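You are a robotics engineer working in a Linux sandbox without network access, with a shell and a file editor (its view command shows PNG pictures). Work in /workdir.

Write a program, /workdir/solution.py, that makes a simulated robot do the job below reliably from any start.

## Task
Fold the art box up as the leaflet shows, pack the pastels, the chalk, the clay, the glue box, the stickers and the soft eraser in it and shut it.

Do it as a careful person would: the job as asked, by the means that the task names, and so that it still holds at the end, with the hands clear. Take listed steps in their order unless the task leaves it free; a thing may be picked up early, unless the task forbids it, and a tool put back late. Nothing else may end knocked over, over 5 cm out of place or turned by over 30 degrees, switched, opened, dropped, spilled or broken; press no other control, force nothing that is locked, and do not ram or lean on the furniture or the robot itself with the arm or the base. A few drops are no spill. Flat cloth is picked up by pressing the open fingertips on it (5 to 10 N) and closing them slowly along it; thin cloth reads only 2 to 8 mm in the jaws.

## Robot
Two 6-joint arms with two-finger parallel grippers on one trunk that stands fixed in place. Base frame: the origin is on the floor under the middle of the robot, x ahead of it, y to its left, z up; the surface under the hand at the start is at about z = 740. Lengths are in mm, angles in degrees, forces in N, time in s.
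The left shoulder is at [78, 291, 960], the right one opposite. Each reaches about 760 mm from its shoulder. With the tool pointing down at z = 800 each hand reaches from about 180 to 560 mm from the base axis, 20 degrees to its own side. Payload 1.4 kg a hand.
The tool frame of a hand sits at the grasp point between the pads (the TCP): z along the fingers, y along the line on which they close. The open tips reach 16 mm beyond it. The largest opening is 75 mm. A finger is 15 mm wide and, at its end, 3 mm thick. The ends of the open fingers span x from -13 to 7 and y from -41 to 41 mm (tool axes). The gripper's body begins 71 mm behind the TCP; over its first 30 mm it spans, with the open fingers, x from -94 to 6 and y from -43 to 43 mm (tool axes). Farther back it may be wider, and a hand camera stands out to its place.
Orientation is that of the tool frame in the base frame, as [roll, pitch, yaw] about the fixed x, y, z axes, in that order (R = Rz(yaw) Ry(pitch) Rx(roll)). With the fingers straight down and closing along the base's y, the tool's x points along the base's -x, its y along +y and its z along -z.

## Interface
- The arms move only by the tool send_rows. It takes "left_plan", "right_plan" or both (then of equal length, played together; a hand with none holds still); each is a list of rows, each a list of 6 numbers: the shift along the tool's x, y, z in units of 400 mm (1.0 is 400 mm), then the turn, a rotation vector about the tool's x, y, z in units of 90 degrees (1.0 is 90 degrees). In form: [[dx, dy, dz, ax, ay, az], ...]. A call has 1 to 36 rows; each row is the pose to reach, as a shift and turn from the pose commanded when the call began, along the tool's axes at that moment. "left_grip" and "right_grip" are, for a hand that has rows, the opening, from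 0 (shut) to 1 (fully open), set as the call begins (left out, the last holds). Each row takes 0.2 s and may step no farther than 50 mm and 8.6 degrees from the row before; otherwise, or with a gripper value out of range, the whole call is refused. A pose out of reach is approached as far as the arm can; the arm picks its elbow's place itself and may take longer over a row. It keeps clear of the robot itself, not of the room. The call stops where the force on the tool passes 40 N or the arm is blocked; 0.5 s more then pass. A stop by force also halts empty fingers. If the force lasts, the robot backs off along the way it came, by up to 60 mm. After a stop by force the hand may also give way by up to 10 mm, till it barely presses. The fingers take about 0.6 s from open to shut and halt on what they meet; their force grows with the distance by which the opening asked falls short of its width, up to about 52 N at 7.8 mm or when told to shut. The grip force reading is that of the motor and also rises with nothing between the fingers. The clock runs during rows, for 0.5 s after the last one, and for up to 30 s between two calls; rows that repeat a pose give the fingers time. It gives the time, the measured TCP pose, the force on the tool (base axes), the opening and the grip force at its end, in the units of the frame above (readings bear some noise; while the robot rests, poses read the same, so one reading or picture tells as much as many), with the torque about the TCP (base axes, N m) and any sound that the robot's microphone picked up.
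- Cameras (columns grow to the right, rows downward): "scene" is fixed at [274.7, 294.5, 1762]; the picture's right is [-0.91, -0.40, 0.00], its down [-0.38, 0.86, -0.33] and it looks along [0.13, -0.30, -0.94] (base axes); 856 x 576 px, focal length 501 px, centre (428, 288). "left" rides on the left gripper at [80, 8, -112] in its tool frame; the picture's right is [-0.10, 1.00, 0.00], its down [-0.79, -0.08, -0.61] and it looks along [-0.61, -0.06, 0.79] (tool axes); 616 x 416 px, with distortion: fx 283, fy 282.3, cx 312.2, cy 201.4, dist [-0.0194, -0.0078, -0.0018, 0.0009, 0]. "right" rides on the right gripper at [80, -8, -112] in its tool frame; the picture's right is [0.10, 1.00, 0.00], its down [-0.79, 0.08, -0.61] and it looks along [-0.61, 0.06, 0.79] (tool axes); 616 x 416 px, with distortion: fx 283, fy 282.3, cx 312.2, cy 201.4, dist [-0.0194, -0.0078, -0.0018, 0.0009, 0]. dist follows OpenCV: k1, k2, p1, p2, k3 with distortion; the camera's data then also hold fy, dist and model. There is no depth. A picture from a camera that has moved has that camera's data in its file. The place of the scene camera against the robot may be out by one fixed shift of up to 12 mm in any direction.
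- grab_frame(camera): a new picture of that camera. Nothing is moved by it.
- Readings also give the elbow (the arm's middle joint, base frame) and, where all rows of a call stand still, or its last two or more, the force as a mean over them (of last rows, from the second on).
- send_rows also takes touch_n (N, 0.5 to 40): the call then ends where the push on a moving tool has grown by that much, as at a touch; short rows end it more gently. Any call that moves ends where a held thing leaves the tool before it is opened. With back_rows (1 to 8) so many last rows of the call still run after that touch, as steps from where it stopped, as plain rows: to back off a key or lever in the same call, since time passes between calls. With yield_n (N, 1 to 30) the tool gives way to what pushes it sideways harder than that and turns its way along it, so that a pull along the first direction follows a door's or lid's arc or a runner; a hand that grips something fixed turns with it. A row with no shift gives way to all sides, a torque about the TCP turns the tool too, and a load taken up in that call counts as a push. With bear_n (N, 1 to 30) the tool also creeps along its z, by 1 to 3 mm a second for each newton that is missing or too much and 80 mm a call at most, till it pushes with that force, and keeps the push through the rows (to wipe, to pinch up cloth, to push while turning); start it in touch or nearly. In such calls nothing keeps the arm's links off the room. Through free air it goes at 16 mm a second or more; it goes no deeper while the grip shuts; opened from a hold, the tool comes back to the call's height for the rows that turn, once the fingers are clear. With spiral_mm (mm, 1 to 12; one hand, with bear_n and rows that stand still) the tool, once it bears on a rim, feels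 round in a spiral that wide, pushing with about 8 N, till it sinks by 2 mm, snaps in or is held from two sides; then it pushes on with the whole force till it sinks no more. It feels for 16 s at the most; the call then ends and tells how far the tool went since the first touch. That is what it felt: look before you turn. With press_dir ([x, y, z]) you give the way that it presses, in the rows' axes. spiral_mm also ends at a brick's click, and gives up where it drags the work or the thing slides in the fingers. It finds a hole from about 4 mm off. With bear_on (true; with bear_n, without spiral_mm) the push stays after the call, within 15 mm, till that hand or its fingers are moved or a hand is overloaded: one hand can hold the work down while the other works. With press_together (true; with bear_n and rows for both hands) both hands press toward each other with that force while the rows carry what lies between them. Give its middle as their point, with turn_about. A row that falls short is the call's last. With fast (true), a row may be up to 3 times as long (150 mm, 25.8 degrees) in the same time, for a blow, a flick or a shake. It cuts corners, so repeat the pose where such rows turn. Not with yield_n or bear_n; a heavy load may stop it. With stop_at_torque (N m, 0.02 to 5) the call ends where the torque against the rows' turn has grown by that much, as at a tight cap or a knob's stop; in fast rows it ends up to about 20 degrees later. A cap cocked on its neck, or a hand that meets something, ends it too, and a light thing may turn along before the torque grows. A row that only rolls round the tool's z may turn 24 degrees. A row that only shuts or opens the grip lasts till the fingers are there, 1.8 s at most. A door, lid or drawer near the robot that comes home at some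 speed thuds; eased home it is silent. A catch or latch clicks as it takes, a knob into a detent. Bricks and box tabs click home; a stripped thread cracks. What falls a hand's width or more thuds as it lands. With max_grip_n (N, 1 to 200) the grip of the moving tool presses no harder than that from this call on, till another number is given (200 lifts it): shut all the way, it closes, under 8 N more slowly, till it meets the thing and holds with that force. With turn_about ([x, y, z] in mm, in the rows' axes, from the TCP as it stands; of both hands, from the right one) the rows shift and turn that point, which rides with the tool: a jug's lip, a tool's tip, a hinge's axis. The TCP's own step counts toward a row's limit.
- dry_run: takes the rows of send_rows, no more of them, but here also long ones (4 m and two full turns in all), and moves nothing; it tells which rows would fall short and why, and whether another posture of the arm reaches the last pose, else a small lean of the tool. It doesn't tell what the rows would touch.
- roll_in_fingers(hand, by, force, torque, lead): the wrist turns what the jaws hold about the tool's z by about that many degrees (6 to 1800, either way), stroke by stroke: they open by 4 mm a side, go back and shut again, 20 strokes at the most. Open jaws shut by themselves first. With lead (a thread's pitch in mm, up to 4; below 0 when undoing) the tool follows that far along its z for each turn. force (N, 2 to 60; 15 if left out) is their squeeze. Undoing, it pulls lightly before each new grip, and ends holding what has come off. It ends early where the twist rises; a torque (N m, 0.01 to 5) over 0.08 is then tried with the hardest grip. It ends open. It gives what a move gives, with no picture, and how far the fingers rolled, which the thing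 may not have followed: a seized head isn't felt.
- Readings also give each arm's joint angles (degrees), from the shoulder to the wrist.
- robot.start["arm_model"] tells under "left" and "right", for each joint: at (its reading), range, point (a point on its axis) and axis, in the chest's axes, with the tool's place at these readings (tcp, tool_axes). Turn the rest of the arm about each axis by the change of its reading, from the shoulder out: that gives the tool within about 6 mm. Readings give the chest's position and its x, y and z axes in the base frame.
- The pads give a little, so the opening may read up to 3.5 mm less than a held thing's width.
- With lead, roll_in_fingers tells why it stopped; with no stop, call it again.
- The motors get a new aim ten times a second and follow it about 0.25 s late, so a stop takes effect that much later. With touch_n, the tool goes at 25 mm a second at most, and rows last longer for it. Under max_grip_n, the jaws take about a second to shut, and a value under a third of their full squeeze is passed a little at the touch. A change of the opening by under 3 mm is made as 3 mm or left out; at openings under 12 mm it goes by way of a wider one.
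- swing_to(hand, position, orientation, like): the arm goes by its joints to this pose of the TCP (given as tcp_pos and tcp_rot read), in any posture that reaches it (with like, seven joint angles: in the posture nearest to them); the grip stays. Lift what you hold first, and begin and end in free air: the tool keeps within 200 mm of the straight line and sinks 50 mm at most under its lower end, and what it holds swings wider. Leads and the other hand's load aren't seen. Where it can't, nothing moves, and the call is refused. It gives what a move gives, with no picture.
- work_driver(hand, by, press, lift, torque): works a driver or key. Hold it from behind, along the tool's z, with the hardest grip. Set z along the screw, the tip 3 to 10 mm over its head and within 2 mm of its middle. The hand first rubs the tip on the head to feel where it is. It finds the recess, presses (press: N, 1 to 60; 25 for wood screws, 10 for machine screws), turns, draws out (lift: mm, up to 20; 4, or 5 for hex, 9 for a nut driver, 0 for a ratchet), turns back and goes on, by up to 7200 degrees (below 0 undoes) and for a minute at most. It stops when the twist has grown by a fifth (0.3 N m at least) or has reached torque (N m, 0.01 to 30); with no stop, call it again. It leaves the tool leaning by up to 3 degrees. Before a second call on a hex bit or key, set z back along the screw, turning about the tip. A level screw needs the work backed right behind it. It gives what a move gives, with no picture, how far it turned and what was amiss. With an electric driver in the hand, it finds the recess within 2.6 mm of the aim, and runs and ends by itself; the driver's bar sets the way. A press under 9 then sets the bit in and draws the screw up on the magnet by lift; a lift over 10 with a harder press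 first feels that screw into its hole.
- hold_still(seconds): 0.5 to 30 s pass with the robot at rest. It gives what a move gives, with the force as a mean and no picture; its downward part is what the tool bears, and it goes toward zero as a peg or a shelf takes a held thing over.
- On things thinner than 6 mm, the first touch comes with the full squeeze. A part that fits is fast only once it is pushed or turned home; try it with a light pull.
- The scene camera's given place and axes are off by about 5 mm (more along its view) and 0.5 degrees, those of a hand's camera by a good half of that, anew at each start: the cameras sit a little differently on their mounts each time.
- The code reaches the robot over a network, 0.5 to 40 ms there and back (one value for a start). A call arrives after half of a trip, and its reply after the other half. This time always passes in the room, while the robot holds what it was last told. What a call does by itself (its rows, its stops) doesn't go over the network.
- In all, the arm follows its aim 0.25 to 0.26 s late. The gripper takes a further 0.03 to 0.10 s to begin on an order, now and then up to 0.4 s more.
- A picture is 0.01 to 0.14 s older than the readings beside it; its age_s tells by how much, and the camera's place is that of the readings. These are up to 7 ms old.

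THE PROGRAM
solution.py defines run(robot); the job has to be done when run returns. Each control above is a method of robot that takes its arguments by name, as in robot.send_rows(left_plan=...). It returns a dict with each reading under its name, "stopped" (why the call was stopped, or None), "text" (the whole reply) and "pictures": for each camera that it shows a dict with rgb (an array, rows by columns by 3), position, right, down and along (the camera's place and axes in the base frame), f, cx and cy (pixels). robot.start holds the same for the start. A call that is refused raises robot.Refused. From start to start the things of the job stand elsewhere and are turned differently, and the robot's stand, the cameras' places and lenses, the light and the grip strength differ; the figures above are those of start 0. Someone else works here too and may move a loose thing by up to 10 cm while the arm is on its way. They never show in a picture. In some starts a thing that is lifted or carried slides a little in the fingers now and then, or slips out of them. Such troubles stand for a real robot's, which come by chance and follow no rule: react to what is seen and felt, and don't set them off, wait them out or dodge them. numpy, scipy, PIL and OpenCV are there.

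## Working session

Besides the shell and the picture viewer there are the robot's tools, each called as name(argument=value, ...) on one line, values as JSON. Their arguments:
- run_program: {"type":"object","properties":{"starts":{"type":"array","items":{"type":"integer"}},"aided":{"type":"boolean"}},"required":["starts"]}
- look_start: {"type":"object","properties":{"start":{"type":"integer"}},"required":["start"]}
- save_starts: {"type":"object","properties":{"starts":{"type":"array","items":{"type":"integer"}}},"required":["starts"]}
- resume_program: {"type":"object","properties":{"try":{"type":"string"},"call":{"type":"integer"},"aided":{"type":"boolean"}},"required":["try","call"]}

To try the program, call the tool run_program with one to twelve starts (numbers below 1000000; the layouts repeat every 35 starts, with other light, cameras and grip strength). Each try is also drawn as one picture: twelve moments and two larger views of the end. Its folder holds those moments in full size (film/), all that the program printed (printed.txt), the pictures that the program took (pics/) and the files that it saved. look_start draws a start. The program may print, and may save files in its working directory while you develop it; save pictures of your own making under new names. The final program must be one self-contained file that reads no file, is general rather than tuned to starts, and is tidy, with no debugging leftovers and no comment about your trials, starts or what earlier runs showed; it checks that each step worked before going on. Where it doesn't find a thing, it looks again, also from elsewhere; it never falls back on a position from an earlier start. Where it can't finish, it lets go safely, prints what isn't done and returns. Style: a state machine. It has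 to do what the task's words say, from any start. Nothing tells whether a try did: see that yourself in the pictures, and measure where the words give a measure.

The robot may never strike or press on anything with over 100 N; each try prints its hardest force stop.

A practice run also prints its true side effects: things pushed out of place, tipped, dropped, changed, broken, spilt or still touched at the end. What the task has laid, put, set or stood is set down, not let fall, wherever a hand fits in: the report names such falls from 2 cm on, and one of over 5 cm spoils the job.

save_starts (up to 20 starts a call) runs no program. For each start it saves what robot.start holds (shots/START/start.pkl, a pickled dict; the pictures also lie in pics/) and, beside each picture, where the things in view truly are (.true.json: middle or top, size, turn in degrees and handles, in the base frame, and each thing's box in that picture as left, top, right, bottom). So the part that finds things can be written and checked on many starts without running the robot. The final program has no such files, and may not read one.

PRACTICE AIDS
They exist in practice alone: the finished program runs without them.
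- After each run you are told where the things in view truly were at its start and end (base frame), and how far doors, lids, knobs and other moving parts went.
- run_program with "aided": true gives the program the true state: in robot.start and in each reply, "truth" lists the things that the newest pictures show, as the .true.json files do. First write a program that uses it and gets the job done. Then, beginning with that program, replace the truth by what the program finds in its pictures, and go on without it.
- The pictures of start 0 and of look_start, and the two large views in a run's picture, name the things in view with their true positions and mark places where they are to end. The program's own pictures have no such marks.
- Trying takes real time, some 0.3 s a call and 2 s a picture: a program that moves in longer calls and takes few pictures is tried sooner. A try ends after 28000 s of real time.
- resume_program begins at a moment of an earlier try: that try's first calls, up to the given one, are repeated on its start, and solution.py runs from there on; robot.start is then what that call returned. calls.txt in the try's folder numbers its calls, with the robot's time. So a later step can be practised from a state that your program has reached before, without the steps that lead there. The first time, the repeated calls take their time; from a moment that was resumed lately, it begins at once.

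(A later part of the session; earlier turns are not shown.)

View /tmp/v1.png

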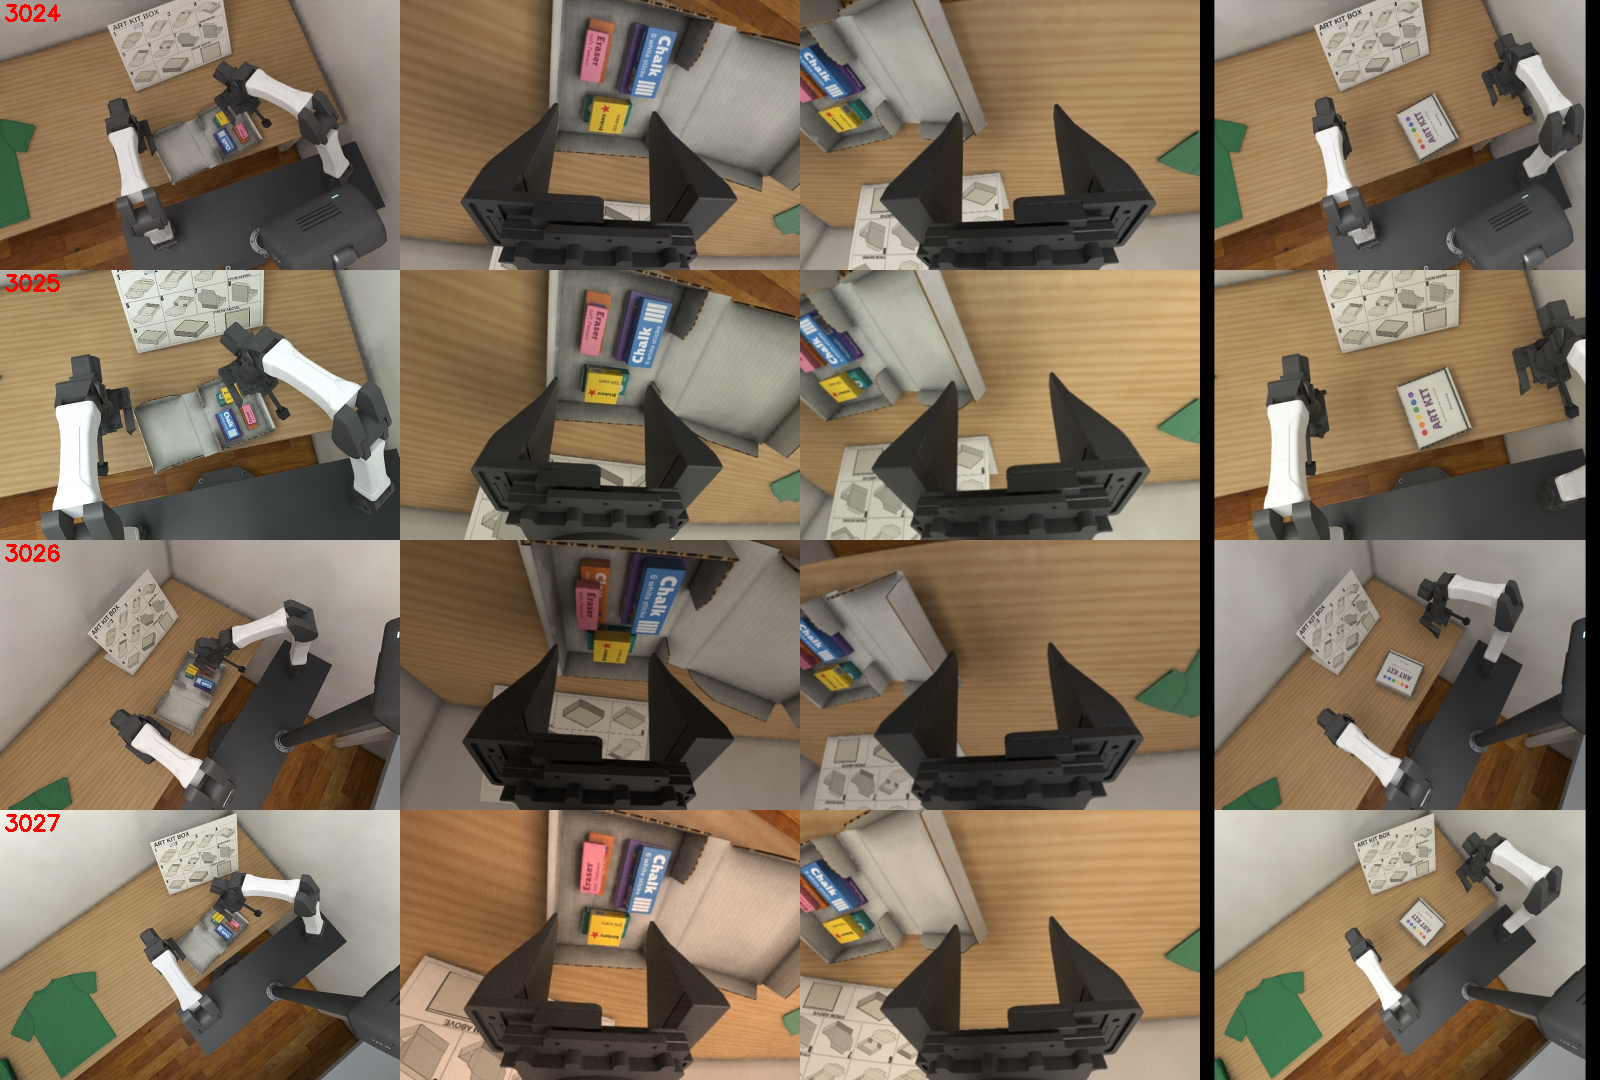

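View /tmp/v2.png

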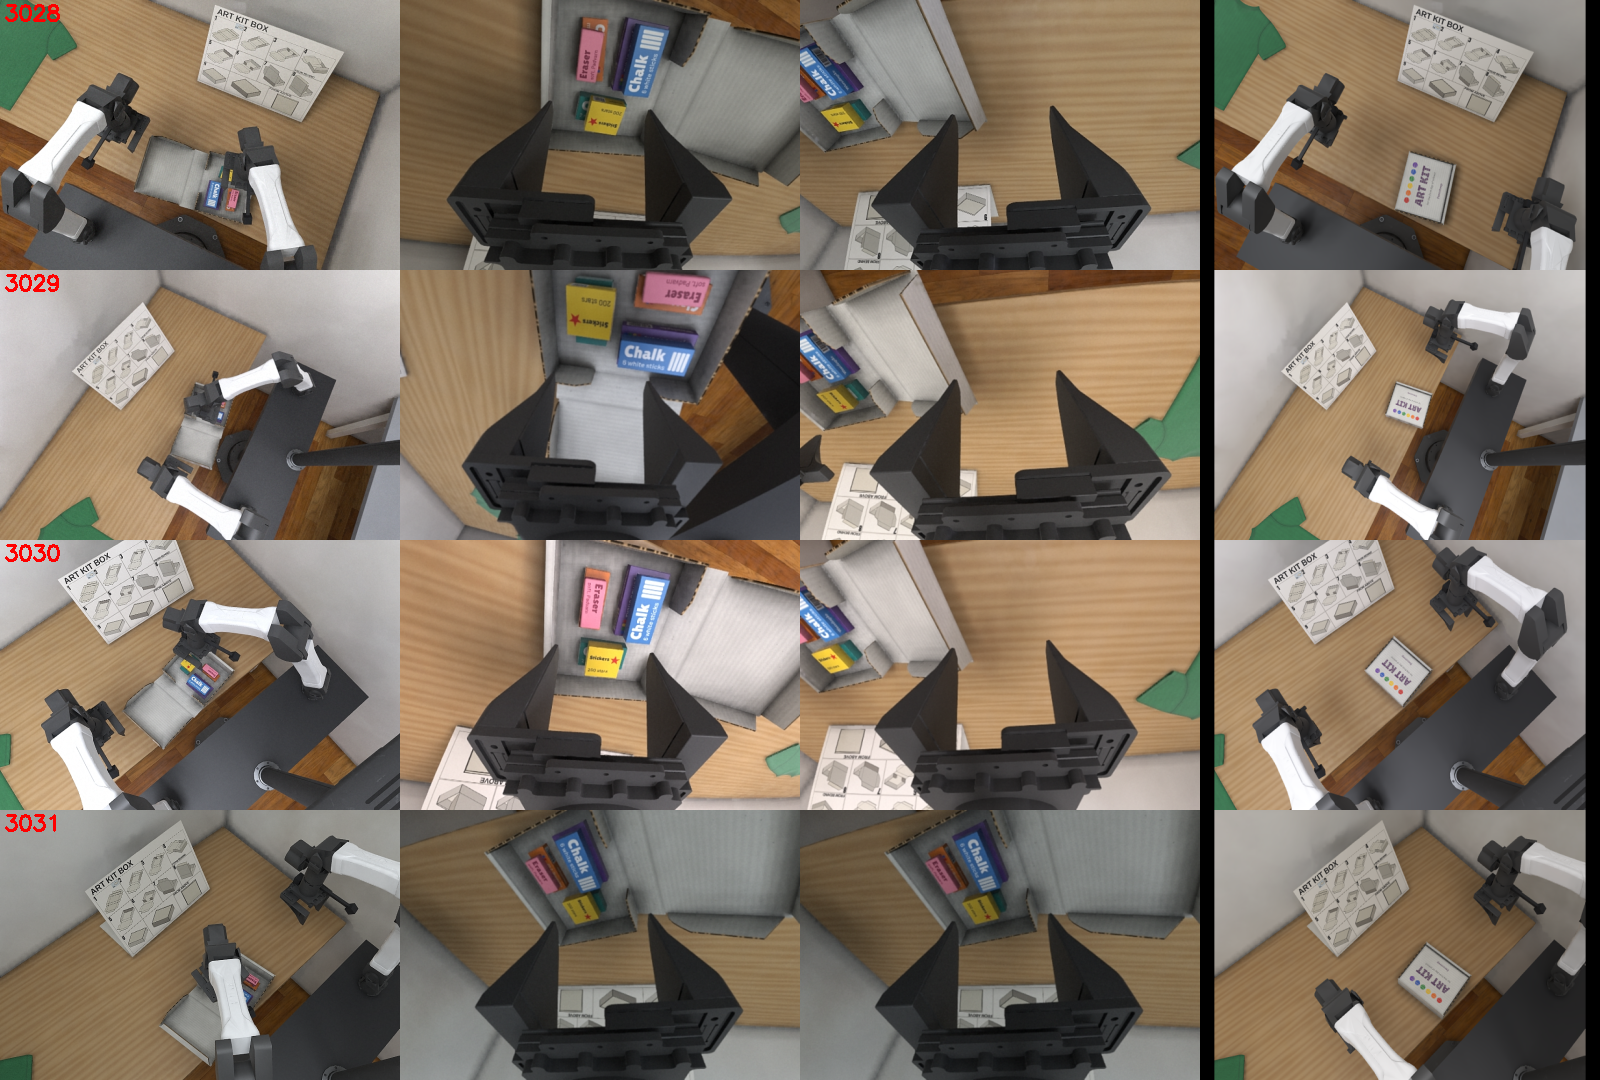

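View /tmp/v3.png

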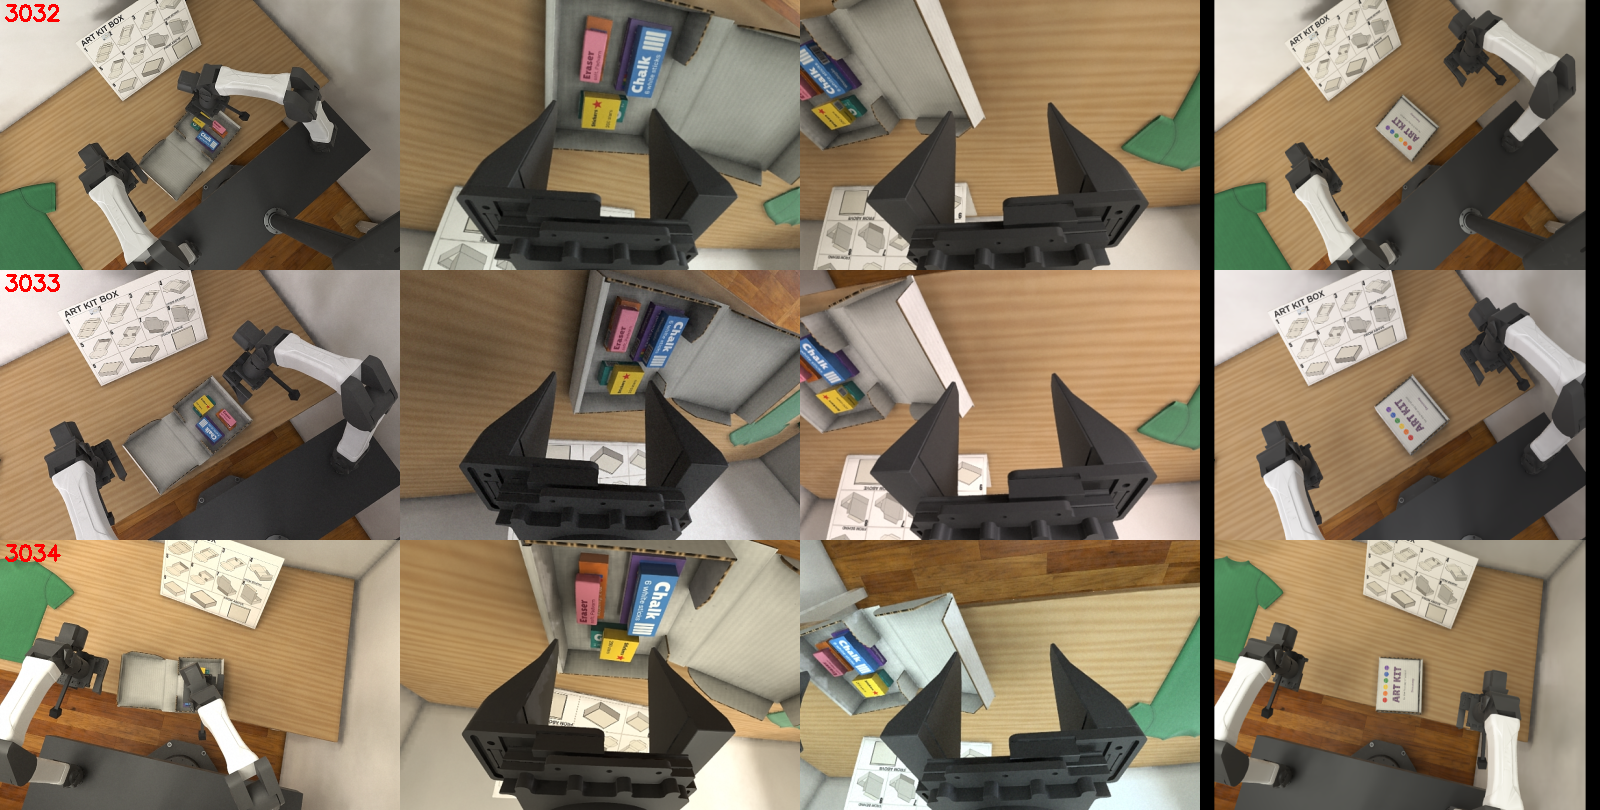

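run_program(starts=[3035,3036,3037,3038,3039,3040,3041,3042,3043,3044,3045,3046])

```text
start 3035: the program ran to its end; ended at 946 s after 512 calls; force stops 0; side effects: none; picture: runs/107_start3035/film.png
truly, at the start (base frame, mm): art box middle [461.0, -111.0, 741.0], turned 0.0 degrees; pastels middle [312.0, 308.0, 748.0], turned 93.0 degrees; art box inside top [461.0, -110.0, 743.0], turned 0.0 degrees; chalk middle [594.0, 296.0, 750.0], turned -97.0 degrees; clay middle [423.0, 337.0, 749.0], turned -167.0 degrees; glue box middle [413.0, -396.0, 750.0], turned 1.0 degrees; stickers middle [310.0, -307.0, 750.0], turned -9.0 degrees; soft eraser middle [554.0, -418.0, 748.0], turned -25.0 degrees; art box left lid wing middle [345.0, 114.0, 741.0], turned to 0.0 degrees (shut 90.0, open 0.0); art box left back ear middle [334.0, 2.0, 741.0], turned to 0.0 degrees (shut 90.0, open 0.0); art box left front ear middle [332.0, -223.0, 741.0], turned to -0.0 degrees (shut 90.0, open 0.0); art box lid middle [463.0, 110.0, 741.0], turned to 0.0 degrees (shut 90.0, open 0.0); art box left side middle [333.0, -110.0, 741.0], turned to 0.0 degrees (shut 90.0, open 0.0); art box lid flap middle [464.0, 213.0, 741.0], turned to 0.0 degrees (shut 90.0, open 0.0); art box front wall middle [460.0, -225.0, 741.0], turned to -0.0 degrees (shut 90.0, open 0.0); art box wall top middle [460.0, -255.0, 741.0], turned to -0.0 degrees (shut 90.0, open 0.0)
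truly, at the end (base frame, mm): art box inside top [399.0, -83.0, 743.0], turned 10.0 degrees; art box wall top middle [413.0, -167.0, 794.0], turned to 90.7 degrees (shut 90.0, open 0.0); art box front wall middle [414.0, -171.0, 768.0], turned to 89.5 degrees (shut 90.0, open 0.0); art box inner wall middle [413.0, -163.0, 768.0], turned to 88.5 degrees (shut 90.0, open 0.0); art box lid flap middle [412.0, -159.0, 766.0], turned to 85.2 degrees (shut 90.0, open 0.0); art box left side middle [299.0, -102.0, 768.0], turned to 89.7 degrees (shut 90.0, open 0.0); art box left lid wing middle [302.0, -97.0, 770.0], turned to 88.1 degrees (shut 90.0, open 0.0); art box lid middle [398.0, -78.0, 791.0], turned to 94.5 degrees (shut 90.0, open 0.0); art box right lid wing middle [495.0, -64.0, 770.0], turned to 88.1 degrees (shut 90.0, open 0.0); art box right side middle [500.0, -68.0, 768.0], turned to 89.7 degrees (shut 90.0, open 0.0); art box back wall middle [385.0, 2.0, 768.0], turned to 87.7 degrees (shut 90.0, open 0.0)
truly, parts that move: art box left lid wing turns from 90 (shut) to 0 (open) degrees: 0 at the start, 0 to 150.1 on the way, 88.1 at the end; art box left back ear turns from 90 (shut) to 0 (open) degrees: 0 at the start, -78 to 172 on the way, 89.5 at the end; art box left front ear turns from 90 (shut) to 0 (open) degrees: -0 at the start, -78.1 to 144.8 on the way, 89.6 at the end; art box lid turns from 90 (shut) to 0 (open) degrees: 0 at the start, -0.9 to 94.5 on the way, 94.5 at the end; art box left side turns from 90 (shut) to 0 (open) degrees: 0 at the start, 0 to 161.1 on the way, 89.7 at the end; art box lid flap turns from 90 (shut) to 0 (open) degrees: 0 at the start, -0.7 to 149.1 on the way, 85.2 at the end; art box front wall turns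 from 90 (shut) to 0 (open) degrees: -0 at the start, -0 to 90.5 on the way, 89.5 at the end; art box wall top turns from 90 (shut) to 0 (open) degrees: -0 at the start, -0 to 97.5 on the way, 90.7 at the end
The box is folded up, packed and shut.

start 3036: the program ran to its end; ended at 928 s after 496 calls; force stops 0; side effects: none; picture: runs/107_start3036/film.png
truly, at the start (base frame, mm): art box middle [413.0, -97.0, 741.0], turned 5.0 degrees; pastels middle [298.0, 365.0, 748.0], turned 45.0 degrees; art box inside top [413.0, -96.0, 743.0], turned 5.0 degrees; chalk middle [516.0, 477.0, 750.0], turned 159.0 degrees; clay middle [406.0, 323.0, 749.0], turned -13.0 degrees; glue box middle [300.0, -426.0, 750.0], turned -148.0 degrees; stickers middle [551.0, -339.0, 750.0], turned -114.0 degrees; soft eraser middle [462.0, -436.0, 748.0], turned 178.0 degrees; art box left front ear middle [295.0, -220.0, 741.0], turned to -0.0 degrees (shut 90.0, open 0.0); art box front wall middle [423.0, -210.0, 741.0], turned to -0.0 degrees (shut 90.0, open 0.0); art box wall top middle [426.0, -240.0, 741.0], turned to -0.0 degrees (shut 90.0, open 0.0); art box left side middle [286.0, -108.0, 741.0], turned to 0.0 degrees (shut 90.0, open 0.0); art box inner wall middle [428.0, -269.0, 741.0], turned to -0.0 degrees (shut 90.0, open 0.0); art box left lid wing middle [277.0, 116.0, 741.0], turned to 0.0 degrees (shut 90.0, open 0.0); art box left back ear middle [276.0, 4.0, 741.0], turned to 0.0 degrees (shut 90.0, open 0.0); art box right front ear middle [550.0, -199.0, 741.0], turned to -0.0 degrees (shut 90.0, open 0.0)
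truly, at the end (base frame, mm): art box inside top [373.0, -58.0, 743.0], turned 10.0 degrees; art box wall top middle [388.0, -142.0, 795.0], turned to 88.9 degrees (shut 90.0, open 0.0); art box front wall middle [389.0, -146.0, 768.0], turned to 89.5 degrees (shut 90.0, open 0.0); art box inner wall middle [388.0, -139.0, 769.0], turned to 90.3 degrees (shut 90.0, open 0.0); art box lid flap middle [387.0, -134.0, 767.0], turned to 85.7 degrees (shut 90.0, open 0.0); art box left side middle [274.0, -78.0, 768.0], turned to 89.7 degrees (shut 90.0, open 0.0); art box left lid wing middle [277.0, -73.0, 771.0], turned to 88.1 degrees (shut 90.0, open 0.0); art box lid middle [372.0, -53.0, 792.0], turned to 94.1 degrees (shut 90.0, open 0.0); art box back wall middle [358.0, 26.0, 768.0], turned to 87.7 degrees (shut 90.0, open 0.0); art box right lid wing middle [469.0, -38.0, 771.0], turned to 88.2 degrees (shut 90.0, open 0.0); art box right side middle [474.0, -42.0, 768.0], turned to 89.7 degrees (shut 90.0, open 0.0)
truly, parts that move: art box left front ear turns from 90 (shut) to 0 (open) degrees: -0 at the start, -76.8 to 145.2 on the way, 89.6 at the end; art box front wall turns from 90 (shut) to 0 (open) degrees: -0 at the start, -0 to 90.5 on the way, 89.5 at the end; art box wall top turns from 90 (shut) to 0 (open) degrees: -0 at the start, -0 to 97.4 on the way, 88.9 at the end; art box left side turns from 90 (shut) to 0 (open) degrees: 0 at the start, 0 to 160.7 on the way, 89.7 at the end; art box inner wall turns from 90 (shut) to 0 (open) degrees: -0 at the start, -0 to 119.9 on the way, 90.3 at the end; art box left lid wing turns from 90 (shut) to 0 (open) degrees: 0 at the start, 0 to 149.1 on the way, 88.1 at the end; art box left back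 ear turns from 90 (shut) to 0 (open) degrees: 0 at the start, -76.7 to 172 on the way, 89.8 at the end; art box right front ear turns from 90 (shut) to 0 (open) degrees: -0 at the start, -51.2 to 145.8 on the way, 89.6 at the end
The box is folded up, packed and shut.

start 3037: the program ran to its end; ended at 939 s after 488 calls; force stops 0; side effects: none; picture: runs/107_start3037/film.png
truly, at the start (base frame, mm): art box middle [442.0, -141.0, 741.0], turned -20.0 degrees; pastels middle [545.0, 348.0, 748.0], turned -53.0 degrees; art box inside top [442.0, -140.0, 743.0], turned -20.0 degrees; chalk middle [389.0, 285.0, 750.0], turned -9.0 degrees; clay middle [651.0, 312.0, 749.0], turned -124.0 degrees; glue box middle [338.0, -437.0, 750.0], turned -50.0 degrees; stickers middle [428.0, -464.0, 750.0], turned 69.0 degrees; soft eraser middle [694.0, -342.0, 748.0], turned -116.0 degrees; art box left front ear middle [283.0, -204.0, 741.0], turned to -0.0 degrees (shut 90.0, open 0.0); art box front wall middle [403.0, -248.0, 741.0], turned to -0.0 degrees (shut 90.0, open 0.0); art box left side middle [321.0, -98.0, 741.0], turned to 0.0 degrees (shut 90.0, open 0.0); art box wall top middle [393.0, -276.0, 741.0], turned to -0.0 degrees (shut 90.0, open 0.0); art box inner wall middle [383.0, -304.0, 741.0], turned to -0.0 degrees (shut 90.0, open 0.0); art box left back ear middle [360.0, 8.0, 741.0], turned to 0.0 degrees (shut 90.0, open 0.0); art box right front ear middle [524.0, -291.0, 741.0], turned to -0.0 degrees (shut 90.0, open 0.0); art box back wall middle [480.0, -35.0, 741.0], turned to -0.0 degrees (shut 90.0, open 0.0)
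truly, at the end (base frame, mm): art box middle [375.0, -39.0, 741.0], turned 10.0 degrees; art box wall top middle [390.0, -121.0, 795.0], turned to 88.1 degrees (shut 90.0, open 0.0); art box front wall middle [390.0, -124.0, 768.0], turned to 89.5 degrees (shut 90.0, open 0.0); art box inner wall middle [389.0, -117.0, 769.0], turned to 91.1 degrees (shut 90.0, open 0.0); art box lid flap middle [388.0, -113.0, 768.0], turned to 85.9 degrees (shut 90.0, open 0.0); art box back wall middle [360.0, 48.0, 768.0], turned to 87.7 degrees (shut 90.0, open 0.0); art box left side middle [275.0, -56.0, 768.0], turned to 89.7 degrees (shut 90.0, open 0.0); art box left lid wing middle [278.0, -52.0, 772.0], turned to 88.1 degrees (shut 90.0, open 0.0); art box lid middle [374.0, -32.0, 792.0], turned to 93.9 degrees (shut 90.0, open 0.0); art box right lid wing middle [471.0, -18.0, 772.0], turned to 88.3 degrees (shut 90.0, open 0.0); art box right side middle [475.0, -21.0, 768.0], turned to 89.7 degrees (shut 90.0, open 0.0)
truly, parts that move: art box left front ear turns from 90 (shut) to 0 (open) degrees: -0 at the start, -77.3 to 144.8 on the way, 89.6 at the end; art box front wall turns from 90 (shut) to 0 (open) degrees: -0 at the start, -0 to 90.5 on the way, 89.5 at the end; art box left side turns from 90 (shut) to 0 (open) degrees: 0 at the start, 0 to 160.9 on the way, 89.7 at the end; art box wall top turns from 90 (shut) to 0 (open) degrees: -0 at the start, -0 to 97.3 on the way, 88.1 at the end; art box inner wall turns from 90 (shut) to 0 (open) degrees: -0 at the start, -0 to 120 on the way, 91.1 at the end; art box left back ear turns from 90 (shut) to 0 (open) degrees: 0 at the start, -77.2 to 172 on the way, 89.5 at the end; art box right front ear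 turns from 90 (shut) to 0 (open) degrees: -0 at the start, -53.6 to 145.4 on the way, 89.6 at the end; art box back wall turns from 90 (shut) to 0 (open) degrees: -0 at the start, -0.3 to 90.5 on the way, 87.7 at the end
The box is folded up, packed and shut.

start 3038: the program ran to its end; ended at 998 s after 545 calls; force stops 0; side effects: none; picture: runs/107_start3038/film.png
truly, at the start (base frame, mm): art box middle [542.0, -69.0, 741.0], turned 32.0 degrees; pastels middle [424.0, 344.0, 748.0], turned -80.0 degrees; art box inside top [541.0, -68.0, 743.0], turned 32.0 degrees; chalk middle [527.0, 341.0, 750.0], turned 152.0 degrees; clay middle [458.0, 469.0, 749.0], turned 108.0 degrees; glue box middle [368.0, -396.0, 750.0], turned 78.0 degrees; stickers middle [523.0, -392.0, 750.0], turned 49.0 degrees; soft eraser middle [474.0, -297.0, 748.0], turned 11.0 degrees; art box left side middle [433.0, -136.0, 741.0], turned to 0.0 degrees (shut 90.0, open 0.0); art box left back ear middle [374.0, -41.0, 741.0], turned to 0.0 degrees (shut 90.0, open 0.0); art box left lid wing middle [324.0, 60.0, 741.0], turned to 0.0 degrees (shut 90.0, open 0.0); art box left front ear middle [492.0, -232.0, 741.0], turned to -0.0 degrees (shut 90.0, open 0.0); art box lid flap middle [372.0, 207.0, 741.0], turned to 0.0 degrees (shut 90.0, open 0.0); art box lid middle [426.0, 119.0, 741.0], turned to 0.0 degrees (shut 90.0, open 0.0); art box back wall middle [483.0, 27.0, 741.0], turned to -0.0 degrees (shut 90.0, open 0.0); art box front wall middle [602.0, -165.0, 741.0], turned to -0.0 degrees (shut 90.0, open 0.0)
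truly, at the end (base frame, mm): art box wall top middle [414.0, -143.0, 795.0], turned to 86.4 degrees (shut 90.0, open 0.0); art box front wall middle [415.0, -146.0, 768.0], turned to 89.5 degrees (shut 90.0, open 0.0); art box inner wall middle [414.0, -139.0, 769.0], turned to 92.8 degrees (shut 90.0, open 0.0); art box lid flap middle [413.0, -135.0, 767.0], turned to 85.8 degrees (shut 90.0, open 0.0); art box left side middle [300.0, -77.0, 768.0], turned to 89.7 degrees (shut 90.0, open 0.0); art box left lid wing middle [304.0, -73.0, 771.0], turned to 88.1 degrees (shut 90.0, open 0.0); art box lid middle [399.0, -54.0, 792.0], turned to 94.0 degrees (shut 90.0, open 0.0); art box back wall middle [386.0, 26.0, 768.0], turned to 87.7 degrees (shut 90.0, open 0.0); art box right lid wing middle [496.0, -41.0, 771.0], turned to 88.3 degrees (shut 90.0, open 0.0); art box right side middle [501.0, -44.0, 768.0], turned to 89.7 degrees (shut 90.0, open 0.0)
truly, parts that move: art box left side turns from 90 (shut) to 0 (open) degrees: 0 at the start, 0 to 160.7 on the way, 89.7 at the end; art box left back ear turns from 90 (shut) to 0 (open) degrees: 0 at the start, -76.8 to 172 on the way, 89.5 at the end; art box left lid wing turns from 90 (shut) to 0 (open) degrees: 0 at the start, 0 to 150.1 on the way, 88.1 at the end; art box left front ear turns from 90 (shut) to 0 (open) degrees: -0 at the start, -76.9 to 145 on the way, 89.6 at the end; art box lid flap turns from 90 (shut) to 0 (open) degrees: 0 at the start, -0.7 to 149.7 on the way, 85.8 at the end; art box lid turns from 90 (shut) to 0 (open) degrees: 0 at the start, -1 to 94.6 on the way, 94 at the end; art box back wall turns from 90 (shut) to 0 (open) degrees: -0 at the start, -2.1 to 90.5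 on the way, 87.7 at the end; art box front wall turns from 90 (shut) to 0 (open) degrees: -0 at the start, -0 to 90.5 on the way, 89.5 at the end
The box is folded up, packed and shut.

start 3039: the program ran to its end; ended at 901 s after 498 calls; force stops 0; side effects: none; picture: runs/107_start3039/film.png
truly, at the start (base frame, mm): art box middle [463.0, -37.0, 741.0], turned 22.0 degrees; pastels middle [392.0, 411.0, 748.0], turned 6.0 degrees; art box inside top [463.0, -36.0, 743.0], turned 22.0 degrees; chalk middle [503.0, 341.0, 750.0], turned 148.0 degrees; clay middle [614.0, 285.0, 749.0], turned 37.0 degrees; glue box middle [420.0, -359.0, 750.0], turned -107.0 degrees; stickers middle [533.0, -353.0, 750.0], turned 56.0 degrees; soft eraser middle [644.0, -244.0, 748.0], turned -68.0 degrees; art box left front ear middle [387.0, -190.0, 741.0], turned to -0.0 degrees (shut 90.0, open 0.0); art box left side middle [344.0, -85.0, 741.0], turned to 0.0 degrees (shut 90.0, open 0.0); art box front wall middle [506.0, -142.0, 741.0], turned to -0.0 degrees (shut 90.0, open 0.0); art box wall top middle [517.0, -170.0, 741.0], turned to -0.0 degrees (shut 90.0, open 0.0); art box inner wall middle [528.0, -197.0, 741.0], turned to -0.0 degrees (shut 90.0, open 0.0); art box left back ear middle [302.0, 19.0, 741.0], turned to 0.0 degrees (shut 90.0, open 0.0); art box back wall middle [421.0, 68.0, 741.0], turned to -0.0 degrees (shut 90.0, open 0.0); art box lid flap middle [341.0, 264.0, 741.0], turned to 0.0 degrees (shut 90.0, open 0.0)
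truly, at the end (base frame, mm): art box middle [401.0, -39.0, 741.0], turned 10.0 degrees; art box wall top middle [415.0, -121.0, 795.0], turned to 89.9 degrees (shut 90.0, open 0.0); art box front wall middle [415.0, -124.0, 768.0], turned to 89.5 degrees (shut 90.0, open 0.0); art box inner wall middle [414.0, -117.0, 768.0], turned to 89.4 degrees (shut 90.0, open 0.0); art box lid flap middle [413.0, -113.0, 769.0], turned to 86.2 degrees (shut 90.0, open 0.0); art box left side middle [301.0, -56.0, 768.0], turned to 89.7 degrees (shut 90.0, open 0.0); art box left lid wing middle [304.0, -51.0, 772.0], turned to 88.5 degrees (shut 90.0, open 0.0); art box back wall middle [386.0, 48.0, 768.0], turned to 87.7 degrees (shut 90.0, open 0.0); art box lid middle [400.0, -32.0, 793.0], turned to 93.6 degrees (shut 90.0, open 0.0); art box right lid wing middle [496.0, -18.0, 772.0], turned to 88.4 degrees (shut 90.0, open 0.0); art box right side middle [501.0, -22.0, 768.0], turned to 89.7 degrees (shut 90.0, open 0.0)
truly, parts that move: art box left front ear turns from 90 (shut) to 0 (open) degrees: -0 at the start, -78 to 145 on the way, 89.6 at the end; art box left side turns from 90 (shut) to 0 (open) degrees: 0 at the start, -0.9 to 161.1 on the way, 89.7 at the end; art box front wall turns from 90 (shut) to 0 (open) degrees: -0 at the start, -0 to 90.5 on the way, 89.5 at the end; art box wall top turns from 90 (shut) to 0 (open) degrees: -0 at the start, -0 to 97.4 on the way, 89.9 at the end; art box inner wall turns from 90 (shut) to 0 (open) degrees: -0 at the start, -0 to 119.9 on the way, 89.4 at the end; art box left back ear turns from 90 (shut) to 0 (open) degrees: 0 at the start, -78 to 172 on the way, 89.5 at the end; art box back wall turns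 from 90 (shut) to 0 (open) degrees: -0 at the start, -2.1 to 90.5 on the way, 87.7 at the end; art box lid flap turns from 90 (shut) to 0 (open) degrees: 0 at the start, -0.8 to 148.9 on the way, 86.2 at the end
The box is folded up, packed and shut.

start 3040: the program ran to its end; ended at 1062 s after 604 calls; force stops 0; side effects: none; picture: runs/107_start3040/film.png
truly, at the start (base frame, mm): art box middle [480.0, 93.0, 741.0], turned 180.0 degrees; pastels middle [323.0, 320.0, 748.0], turned 72.0 degrees; art box inside top [480.0, 91.0, 743.0], turned 180.0 degrees; chalk middle [426.0, 375.0, 750.0], turned -2.0 degrees; clay middle [690.0, 363.0, 749.0], turned -121.0 degrees; glue box middle [331.0, -416.0, 750.0], turned 100.0 degrees; stickers middle [627.0, -324.0, 750.0], turned 29.0 degrees; soft eraser middle [475.0, -385.0, 748.0], turned -62.0 degrees; art box right front ear middle [352.0, 206.0, 741.0], turned to -0.0 degrees (shut 90.0, open 0.0); art box right side middle [352.0, 93.0, 741.0], turned to 0.0 degrees (shut 90.0, open 0.0); art box front wall middle [480.0, 206.0, 741.0], turned to -0.0 degrees (shut 90.0, open 0.0); art box wall top middle [480.0, 236.0, 741.0], turned to -0.0 degrees (shut 90.0, open 0.0); art box inner wall middle [480.0, 265.0, 741.0], turned to -0.0 degrees (shut 90.0, open 0.0); art box right back ear middle [351.0, -19.0, 741.0], turned to 0.0 degrees (shut 90.0, open 0.0); art box back wall middle [479.0, -20.0, 741.0], turned to -0.0 degrees (shut 90.0, open 0.0); art box left front ear middle [608.0, 205.0, 741.0], turned to -0.0 degrees (shut 90.0, open 0.0)
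truly, at the end (base frame, mm): art box middle [371.0, 36.0, 741.0], turned 170.0 degrees; art box wall top middle [386.0, 118.0, 795.0], turned to 87.4 degrees (shut 90.0, open 0.0); art box front wall middle [386.0, 121.0, 768.0], turned to 89.5 degrees (shut 90.0, open 0.0); art box inner wall middle [385.0, 114.0, 769.0], turned to 91.8 degrees (shut 90.0, open 0.0); art box back wall middle [356.0, -51.0, 768.0], turned to 87.7 degrees (shut 90.0, open 0.0); art box right side middle [271.0, 53.0, 768.0], turned to 89.7 degrees (shut 90.0, open 0.0); art box right lid wing middle [275.0, 48.0, 771.0], turned to 90.7 degrees (shut 90.0, open 0.0); art box lid middle [370.0, 29.0, 792.0], turned to 94.3 degrees (shut 90.0, open 0.0); art box right back ear middle [286.0, -34.0, 768.0], turned to 89.5 degrees (shut 90.0, open 0.0); art box left lid wing middle [467.0, 15.0, 771.0], turned to 88.3 degrees (shut 90.0, open 0.0); art box left side middle [471.0, 18.0, 768.0], turned to 89.7 degrees (shut 90.0, open 0.0)
truly, parts that move: art box right front ear turns from 90 (shut) to 0 (open) degrees: -0 at the start, -77.7 to 144.9 on the way, 89.6 at the end; art box right side turns from 90 (shut) to 0 (open) degrees: 0 at the start, 0 to 161 on the way, 89.7 at the end; art box front wall turns from 90 (shut) to 0 (open) degrees: -0 at the start, -0 to 90.5 on the way, 89.5 at the end; art box wall top turns from 90 (shut) to 0 (open) degrees: -0 at the start, -0 to 97.2 on the way, 87.4 at the end; art box inner wall turns from 90 (shut) to 0 (open) degrees: -0 at the start, -0 to 120.1 on the way, 91.8 at the end; art box right back ear turns from 90 (shut) to 0 (open) degrees: 0 at the start, -77.7 to 172 on the way, 89.5 at the end; art box back wall turns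 from 90 (shut) to 0 (open) degrees: -0 at the start, -2.1 to 90.5 on the way, 87.7 at the end; art box left front ear turns from 90 (shut) to 0 (open) degrees: -0 at the start, -65 to 146.1 on the way, 89.6 at the end
pack: an arm was stopped in row 29 (right hand): the held thing left the tool; the commanded pose is now the measured one
The box is folded up, packed and shut.

start 3041: the program ran to its end; ended at 908 s after 493 calls; force stops 0; side effects: none; picture: runs/107_start3041/film.png
truly, at the start (base frame, mm): art box middle [499.0, -80.0, 741.0], turned -20.0 degrees; pastels middle [372.0, 261.0, 748.0], turned 56.0 degrees; art box inside top [500.0, -78.0, 743.0], turned -20.0 degrees; chalk middle [472.0, 391.0, 750.0], turned 72.0 degrees; clay middle [684.0, 344.0, 749.0], turned 87.0 degrees; glue box middle [371.0, -305.0, 750.0], turned -22.0 degrees; stickers middle [537.0, -365.0, 750.0], turned -28.0 degrees; soft eraser middle [463.0, -440.0, 748.0], turned -165.0 degrees; art box left front ear middle [340.0, -142.0, 741.0], turned to -0.0 degrees (shut 90.0, open 0.0); art box inner wall middle [440.0, -242.0, 741.0], turned to -0.0 degrees (shut 90.0, open 0.0); art box wall top middle [450.0, -214.0, 741.0], turned to -0.0 degrees (shut 90.0, open 0.0); art box front wall middle [460.0, -186.0, 741.0], turned to -0.0 degrees (shut 90.0, open 0.0); art box left side middle [379.0, -36.0, 741.0], turned to 0.0 degrees (shut 90.0, open 0.0); art box right front ear middle [581.0, -229.0, 741.0], turned to -0.0 degrees (shut 90.0, open 0.0); art box left back ear middle [417.0, 70.0, 741.0], turned to 0.0 degrees (shut 90.0, open 0.0); art box right side middle [620.0, -124.0, 741.0], turned to 0.0 degrees (shut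 90.0, open 0.0)
truly, at the end (base frame, mm): art box middle [400.0, -40.0, 741.0], turned 9.0 degrees; art box inside top [400.0, -38.0, 743.0], turned 9.0 degrees; art box wall top middle [414.0, -123.0, 795.0], turned to 87.7 degrees (shut 90.0, open 0.0); art box front wall middle [414.0, -126.0, 768.0], turned to 89.5 degrees (shut 90.0, open 0.0); art box inner wall middle [413.0, -119.0, 769.0], turned to 91.5 degrees (shut 90.0, open 0.0); art box lid flap middle [412.0, -114.0, 766.0], turned to 85.5 degrees (shut 90.0, open 0.0); art box left side middle [300.0, -56.0, 768.0], turned to 89.7 degrees (shut 90.0, open 0.0); art box left lid wing middle [304.0, -51.0, 771.0], turned to 91.3 degrees (shut 90.0, open 0.0); art box lid middle [399.0, -33.0, 792.0], turned to 94.3 degrees (shut 90.0, open 0.0); art box back wall middle [387.0, 46.0, 768.0], turned to 87.7 degrees (shut 90.0, open 0.0); art box right lid wing middle [495.0, -21.0, 771.0], turned to 91.3 degrees (shut 90.0, open 0.0); art box right side middle [501.0, -24.0, 768.0], turned to 89.7 degrees (shut 90.0, open 0.0)
truly, parts that move: art box left front ear turns from 90 (shut) to 0 (open) degrees: -0 at the start, -77.8 to 144.7 on the way, 89.6 at the end; art box inner wall turns from 90 (shut) to 0 (open) degrees: -0 at the start, -0 to 120.4 on the way, 91.5 at the end; art box wall top turns from 90 (shut) to 0 (open) degrees: -0 at the start, -0 to 92.6 on the way, 87.7 at the end; art box front wall turns from 90 (shut) to 0 (open) degrees: -0 at the start, -0 to 90.5 on the way, 89.5 at the end; art box left side turns from 90 (shut) to 0 (open) degrees: 0 at the start, 0 to 161 on the way, 89.7 at the end; art box right front ear turns from 90 (shut) to 0 (open) degrees: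 -0 at the start, -76.4 to 145.6 on the way, 89.6 at the end; art box left back ear turns from 90 (shut) to 0 (open) degrees: 0 at the start, -77.7 to 172 on the way, 89.5 at the end; art box right side turns from 90 (shut) to 0 (open) degrees: 0 at the start, 0 to 160.6 on the way, 89.7 at the end
The box is folded up, packed and shut.

start 3042: the program ran to its end; ended at 982 s after 524 calls; force stops 0; side effects: none; picture: runs/107_start3042/film.png
truly, at the start (base frame, mm): art box middle [430.0, 37.0, 741.0], turned 26.0 degrees; pastels middle [370.0, 458.0, 748.0], turned 115.0 degrees; art box inside top [430.0, 39.0, 743.0], turned 26.0 degrees; chalk middle [594.0, 517.0, 750.0], turned 32.0 degrees; clay middle [584.0, 346.0, 749.0], turned -151.0 degrees; glue box middle [372.0, -308.0, 750.0], turned -78.0 degrees; stickers middle [313.0, -214.0, 750.0], turned 101.0 degrees; soft eraser middle [454.0, -322.0, 748.0], turned 64.0 degrees; art box left front ear middle [364.0, -119.0, 741.0], turned to -0.0 degrees (shut 90.0, open 0.0); art box left side middle [315.0, -18.0, 741.0], turned to 0.0 degrees (shut 90.0, open 0.0); art box lid middle [335.0, 237.0, 741.0], turned to -0.0 degrees (shut 90.0, open 0.0); art box front wall middle [479.0, -65.0, 741.0], turned to -0.0 degrees (shut 90.0, open 0.0); art box wall top middle [492.0, -92.0, 741.0], turned to -0.0 degrees (shut 90.0, open 0.0); art box back wall middle [381.0, 140.0, 741.0], turned to -0.0 degrees (shut 90.0, open 0.0); art box left lid wing middle [227.0, 189.0, 741.0], turned to 0.0 degrees (shut 90.0, open 0.0); art box lid flap middle [290.0, 330.0, 741.0], turned to 0.0 degrees (shut 90.0, open 0.0)
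truly, at the end (base frame, mm): art box middle [373.0, -36.0, 741.0], turned 10.0 degrees; art box inside top [373.0, -34.0, 743.0], turned 10.0 degrees; art box wall top middle [387.0, -118.0, 795.0], turned to 89.7 degrees (shut 90.0, open 0.0); art box front wall middle [388.0, -122.0, 768.0], turned to 89.5 degrees (shut 90.0, open 0.0); art box inner wall middle [387.0, -115.0, 768.0], turned to 89.6 degrees (shut 90.0, open 0.0); art box lid flap middle [386.0, -110.0, 766.0], turned to 85.2 degrees (shut 90.0, open 0.0); art box left side middle [273.0, -54.0, 768.0], turned to 89.7 degrees (shut 90.0, open 0.0); art box back wall middle [358.0, 50.0, 768.0], turned to 87.8 degrees (shut 90.0, open 0.0); art box left lid wing middle [277.0, -48.0, 770.0], turned to 90.8 degrees (shut 90.0, open 0.0); art box lid middle [372.0, -29.0, 791.0], turned to 94.6 degrees (shut 90.0, open 0.0); art box right lid wing middle [468.0, -15.0, 770.0], turned to 88.6 degrees (shut 90.0, open 0.0); art box right side middle [473.0, -19.0, 768.0], turned to 89.7 degrees (shut 90.0, open 0.0)
truly, parts that move: art box left front ear turns from 90 (shut) to 0 (open) degrees: -0 at the start, -78.4 to 145.1 on the way, 89.6 at the end; art box left side turns from 90 (shut) to 0 (open) degrees: 0 at the start, 0 to 161.2 on the way, 89.7 at the end; art box lid turns from 90 (shut) to 0 (open) degrees: -0 at the start, -0.9 to 94.6 on the way, 94.6 at the end; art box front wall turns from 90 (shut) to 0 (open) degrees: -0 at the start, -0 to 90.5 on the way, 89.5 at the end; art box wall top turns from 90 (shut) to 0 (open) degrees: -0 at the start, -0 to 97.3 on the way, 89.7 at the end; art box back wall turns from 90 (shut) to 0 (open) degrees: -0 at the start, -0.3 to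 90.5 on the way, 87.8 at the end; art box left lid wing turns from 90 (shut) to 0 (open) degrees: 0 at the start, 0 to 154.8 on the way, 90.8 at the end; art box lid flap turns from 90 (shut) to 0 (open) degrees: 0 at the start, -0.4 to 149 on the way, 85.2 at the end
The box is folded up, packed and shut.

start 3043: the program ran to its end; ended at 1087 s after 582 calls; force stops 0; side effects: none; picture: runs/107_start3043/film.png
truly, at the start (base frame, mm): art box middle [446.0, -127.0, 741.0], turned 4.0 degrees; pastels middle [627.0, 258.0, 748.0], turned 50.0 degrees; art box inside top [446.0, -125.0, 743.0], turned 4.0 degrees; chalk middle [398.0, 320.0, 750.0], turned 151.0 degrees; clay middle [621.0, 105.0, 749.0], turned -114.0 degrees; glue box middle [327.0, -363.0, 750.0], turned 5.0 degrees; stickers middle [618.0, -517.0, 750.0], turned -19.0 degrees; soft eraser middle [505.0, -418.0, 748.0], turned 90.0 degrees; art box left front ear middle [327.0, -249.0, 741.0], turned to -0.0 degrees (shut 90.0, open 0.0); art box left side middle [318.0, -137.0, 741.0], turned to 0.0 degrees (shut 90.0, open 0.0); art box front wall middle [455.0, -240.0, 741.0], turned to -0.0 degrees (shut 90.0, open 0.0); art box wall top middle [457.0, -270.0, 741.0], turned to -0.0 degrees (shut 90.0, open 0.0); art box inner wall middle [460.0, -299.0, 741.0], turned to -0.0 degrees (shut 90.0, open 0.0); art box left back ear middle [310.0, -25.0, 741.0], turned to 0.0 degrees (shut 90.0, open 0.0); art box back wall middle [437.0, -14.0, 741.0], turned to -0.0 degrees (shut 90.0, open 0.0); art box right front ear middle [582.0, -229.0, 741.0], turned to -0.0 degrees (shut 90.0, open 0.0)
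truly, at the end (base frame, mm): art box inside top [372.0, -85.0, 743.0], turned 10.0 degrees; art box wall top middle [386.0, -169.0, 795.0], turned to 90.3 degrees (shut 90.0, open 0.0); art box front wall middle [386.0, -172.0, 768.0], turned to 89.5 degrees (shut 90.0, open 0.0); art box inner wall middle [385.0, -165.0, 768.0], turned to 88.9 degrees (shut 90.0, open 0.0); art box lid flap middle [384.0, -161.0, 766.0], turned to 85.2 degrees (shut 90.0, open 0.0); art box lid middle [371.0, -80.0, 791.0], turned to 94.6 degrees (shut 90.0, open 0.0); art box left side middle [272.0, -104.0, 768.0], turned to 89.9 degrees (shut 90.0, open 0.0); art box left lid wing middle [275.0, -99.0, 770.0], turned to 88.1 degrees (shut 90.0, open 0.0); art box right lid wing middle [467.0, -66.0, 770.0], turned to 88.2 degrees (shut 90.0, open 0.0); art box right side middle [472.0, -70.0, 768.0], turned to 89.9 degrees (shut 90.0, open 0.0); art box back wall middle [357.0, 0.0, 768.0], turned to 87.7 degrees (shut 90.0, open 0.0)
truly, parts that move: art box left front ear turns from 90 (shut) to 0 (open) degrees: -0 at the start, -78.2 to 144.7 on the way, 89.6 at the end; art box left side turns from 90 (shut) to 0 (open) degrees: 0 at the start, 0 to 161.1 on the way, 89.9 at the end; art box front wall turns from 90 (shut) to 0 (open) degrees: -0 at the start, -0 to 90.5 on the way, 89.5 at the end; art box wall top turns from 90 (shut) to 0 (open) degrees: -0 at the start, -0 to 97.5 on the way, 90.3 at the end; art box inner wall turns from 90 (shut) to 0 (open) degrees: -0 at the start, -0.1 to 119.8 on the way, 88.9 at the end; art box left back ear turns from 90 (shut) to 0 (open) degrees: 0 at the start, -78.2 to 172 on the way, 89.5 at the end; art box back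 wall turns from 90 (shut) to 0 (open) degrees: -0 at the start, -2.1 to 90.5 on the way, 87.7 at the end; art box right front ear turns from 90 (shut) to 0 (open) degrees: -0 at the start, -76.1 to 145.7 on the way, 89.6 at the end
The box is folded up, packed and shut.

start 3044: the program ran to its end; ended at 981 s after 540 calls; force stops 0; side effects: none; picture: runs/107_start3044/film.png
truly, at the start (base frame, mm): art box middle [525.0, 17.0, 741.0], turned 25.0 degrees; pastels middle [571.0, 426.0, 748.0], turned 91.0 degrees; art box inside top [524.0, 19.0, 743.0], turned 25.0 degrees; chalk middle [699.0, 429.0, 750.0], turned 33.0 degrees; clay middle [635.0, 314.0, 749.0], turned 106.0 degrees; glue box middle [441.0, -227.0, 750.0], turned 79.0 degrees; stickers middle [672.0, -302.0, 750.0], turned -63.0 degrees; soft eraser middle [430.0, -303.0, 748.0], turned -178.0 degrees; art box left side middle [408.0, -37.0, 741.0], turned to 0.0 degrees (shut 90.0, open 0.0); art box left front ear middle [456.0, -139.0, 741.0], turned to -0.0 degrees (shut 90.0, open 0.0); art box left back ear middle [361.0, 65.0, 741.0], turned to 0.0 degrees (shut 90.0, open 0.0); art box lid flap middle [387.0, 312.0, 741.0], turned to 0.0 degrees (shut 90.0, open 0.0); art box front wall middle [572.0, -85.0, 741.0], turned to -0.0 degrees (shut 90.0, open 0.0); art box left lid wing middle [323.0, 171.0, 741.0], turned to 0.0 degrees (shut 90.0, open 0.0); art box back wall middle [477.0, 120.0, 741.0], turned to -0.0 degrees (shut 90.0, open 0.0); art box wall top middle [585.0, -112.0, 741.0], turned to -0.0 degrees (shut 90.0, open 0.0)
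truly, at the end (base frame, mm): art box wall top middle [460.0, -119.0, 795.0], turned to 83.3 degrees (shut 90.0, open 0.0); art box front wall middle [461.0, -122.0, 768.0], turned to 89.5 degrees (shut 90.0, open 0.0); art box inner wall middle [459.0, -115.0, 769.0], turned to 95.9 degrees (shut 90.0, open 0.0); art box lid flap middle [459.0, -110.0, 766.0], turned to 85.3 degrees (shut 90.0, open 0.0); art box left side middle [346.0, -53.0, 768.0], turned to 89.7 degrees (shut 90.0, open 0.0); art box left lid wing middle [349.0, -48.0, 770.0], turned to 88.1 degrees (shut 90.0, open 0.0); art box back wall middle [432.0, 50.0, 768.0], turned to 87.8 degrees (shut 90.0, open 0.0); art box lid middle [445.0, -29.0, 791.0], turned to 94.5 degrees (shut 90.0, open 0.0); art box right lid wing middle [542.0, -16.0, 770.0], turned to 88.3 degrees (shut 90.0, open 0.0); art box right side middle [546.0, -19.0, 768.0], turned to 89.7 degrees (shut 90.0, open 0.0)
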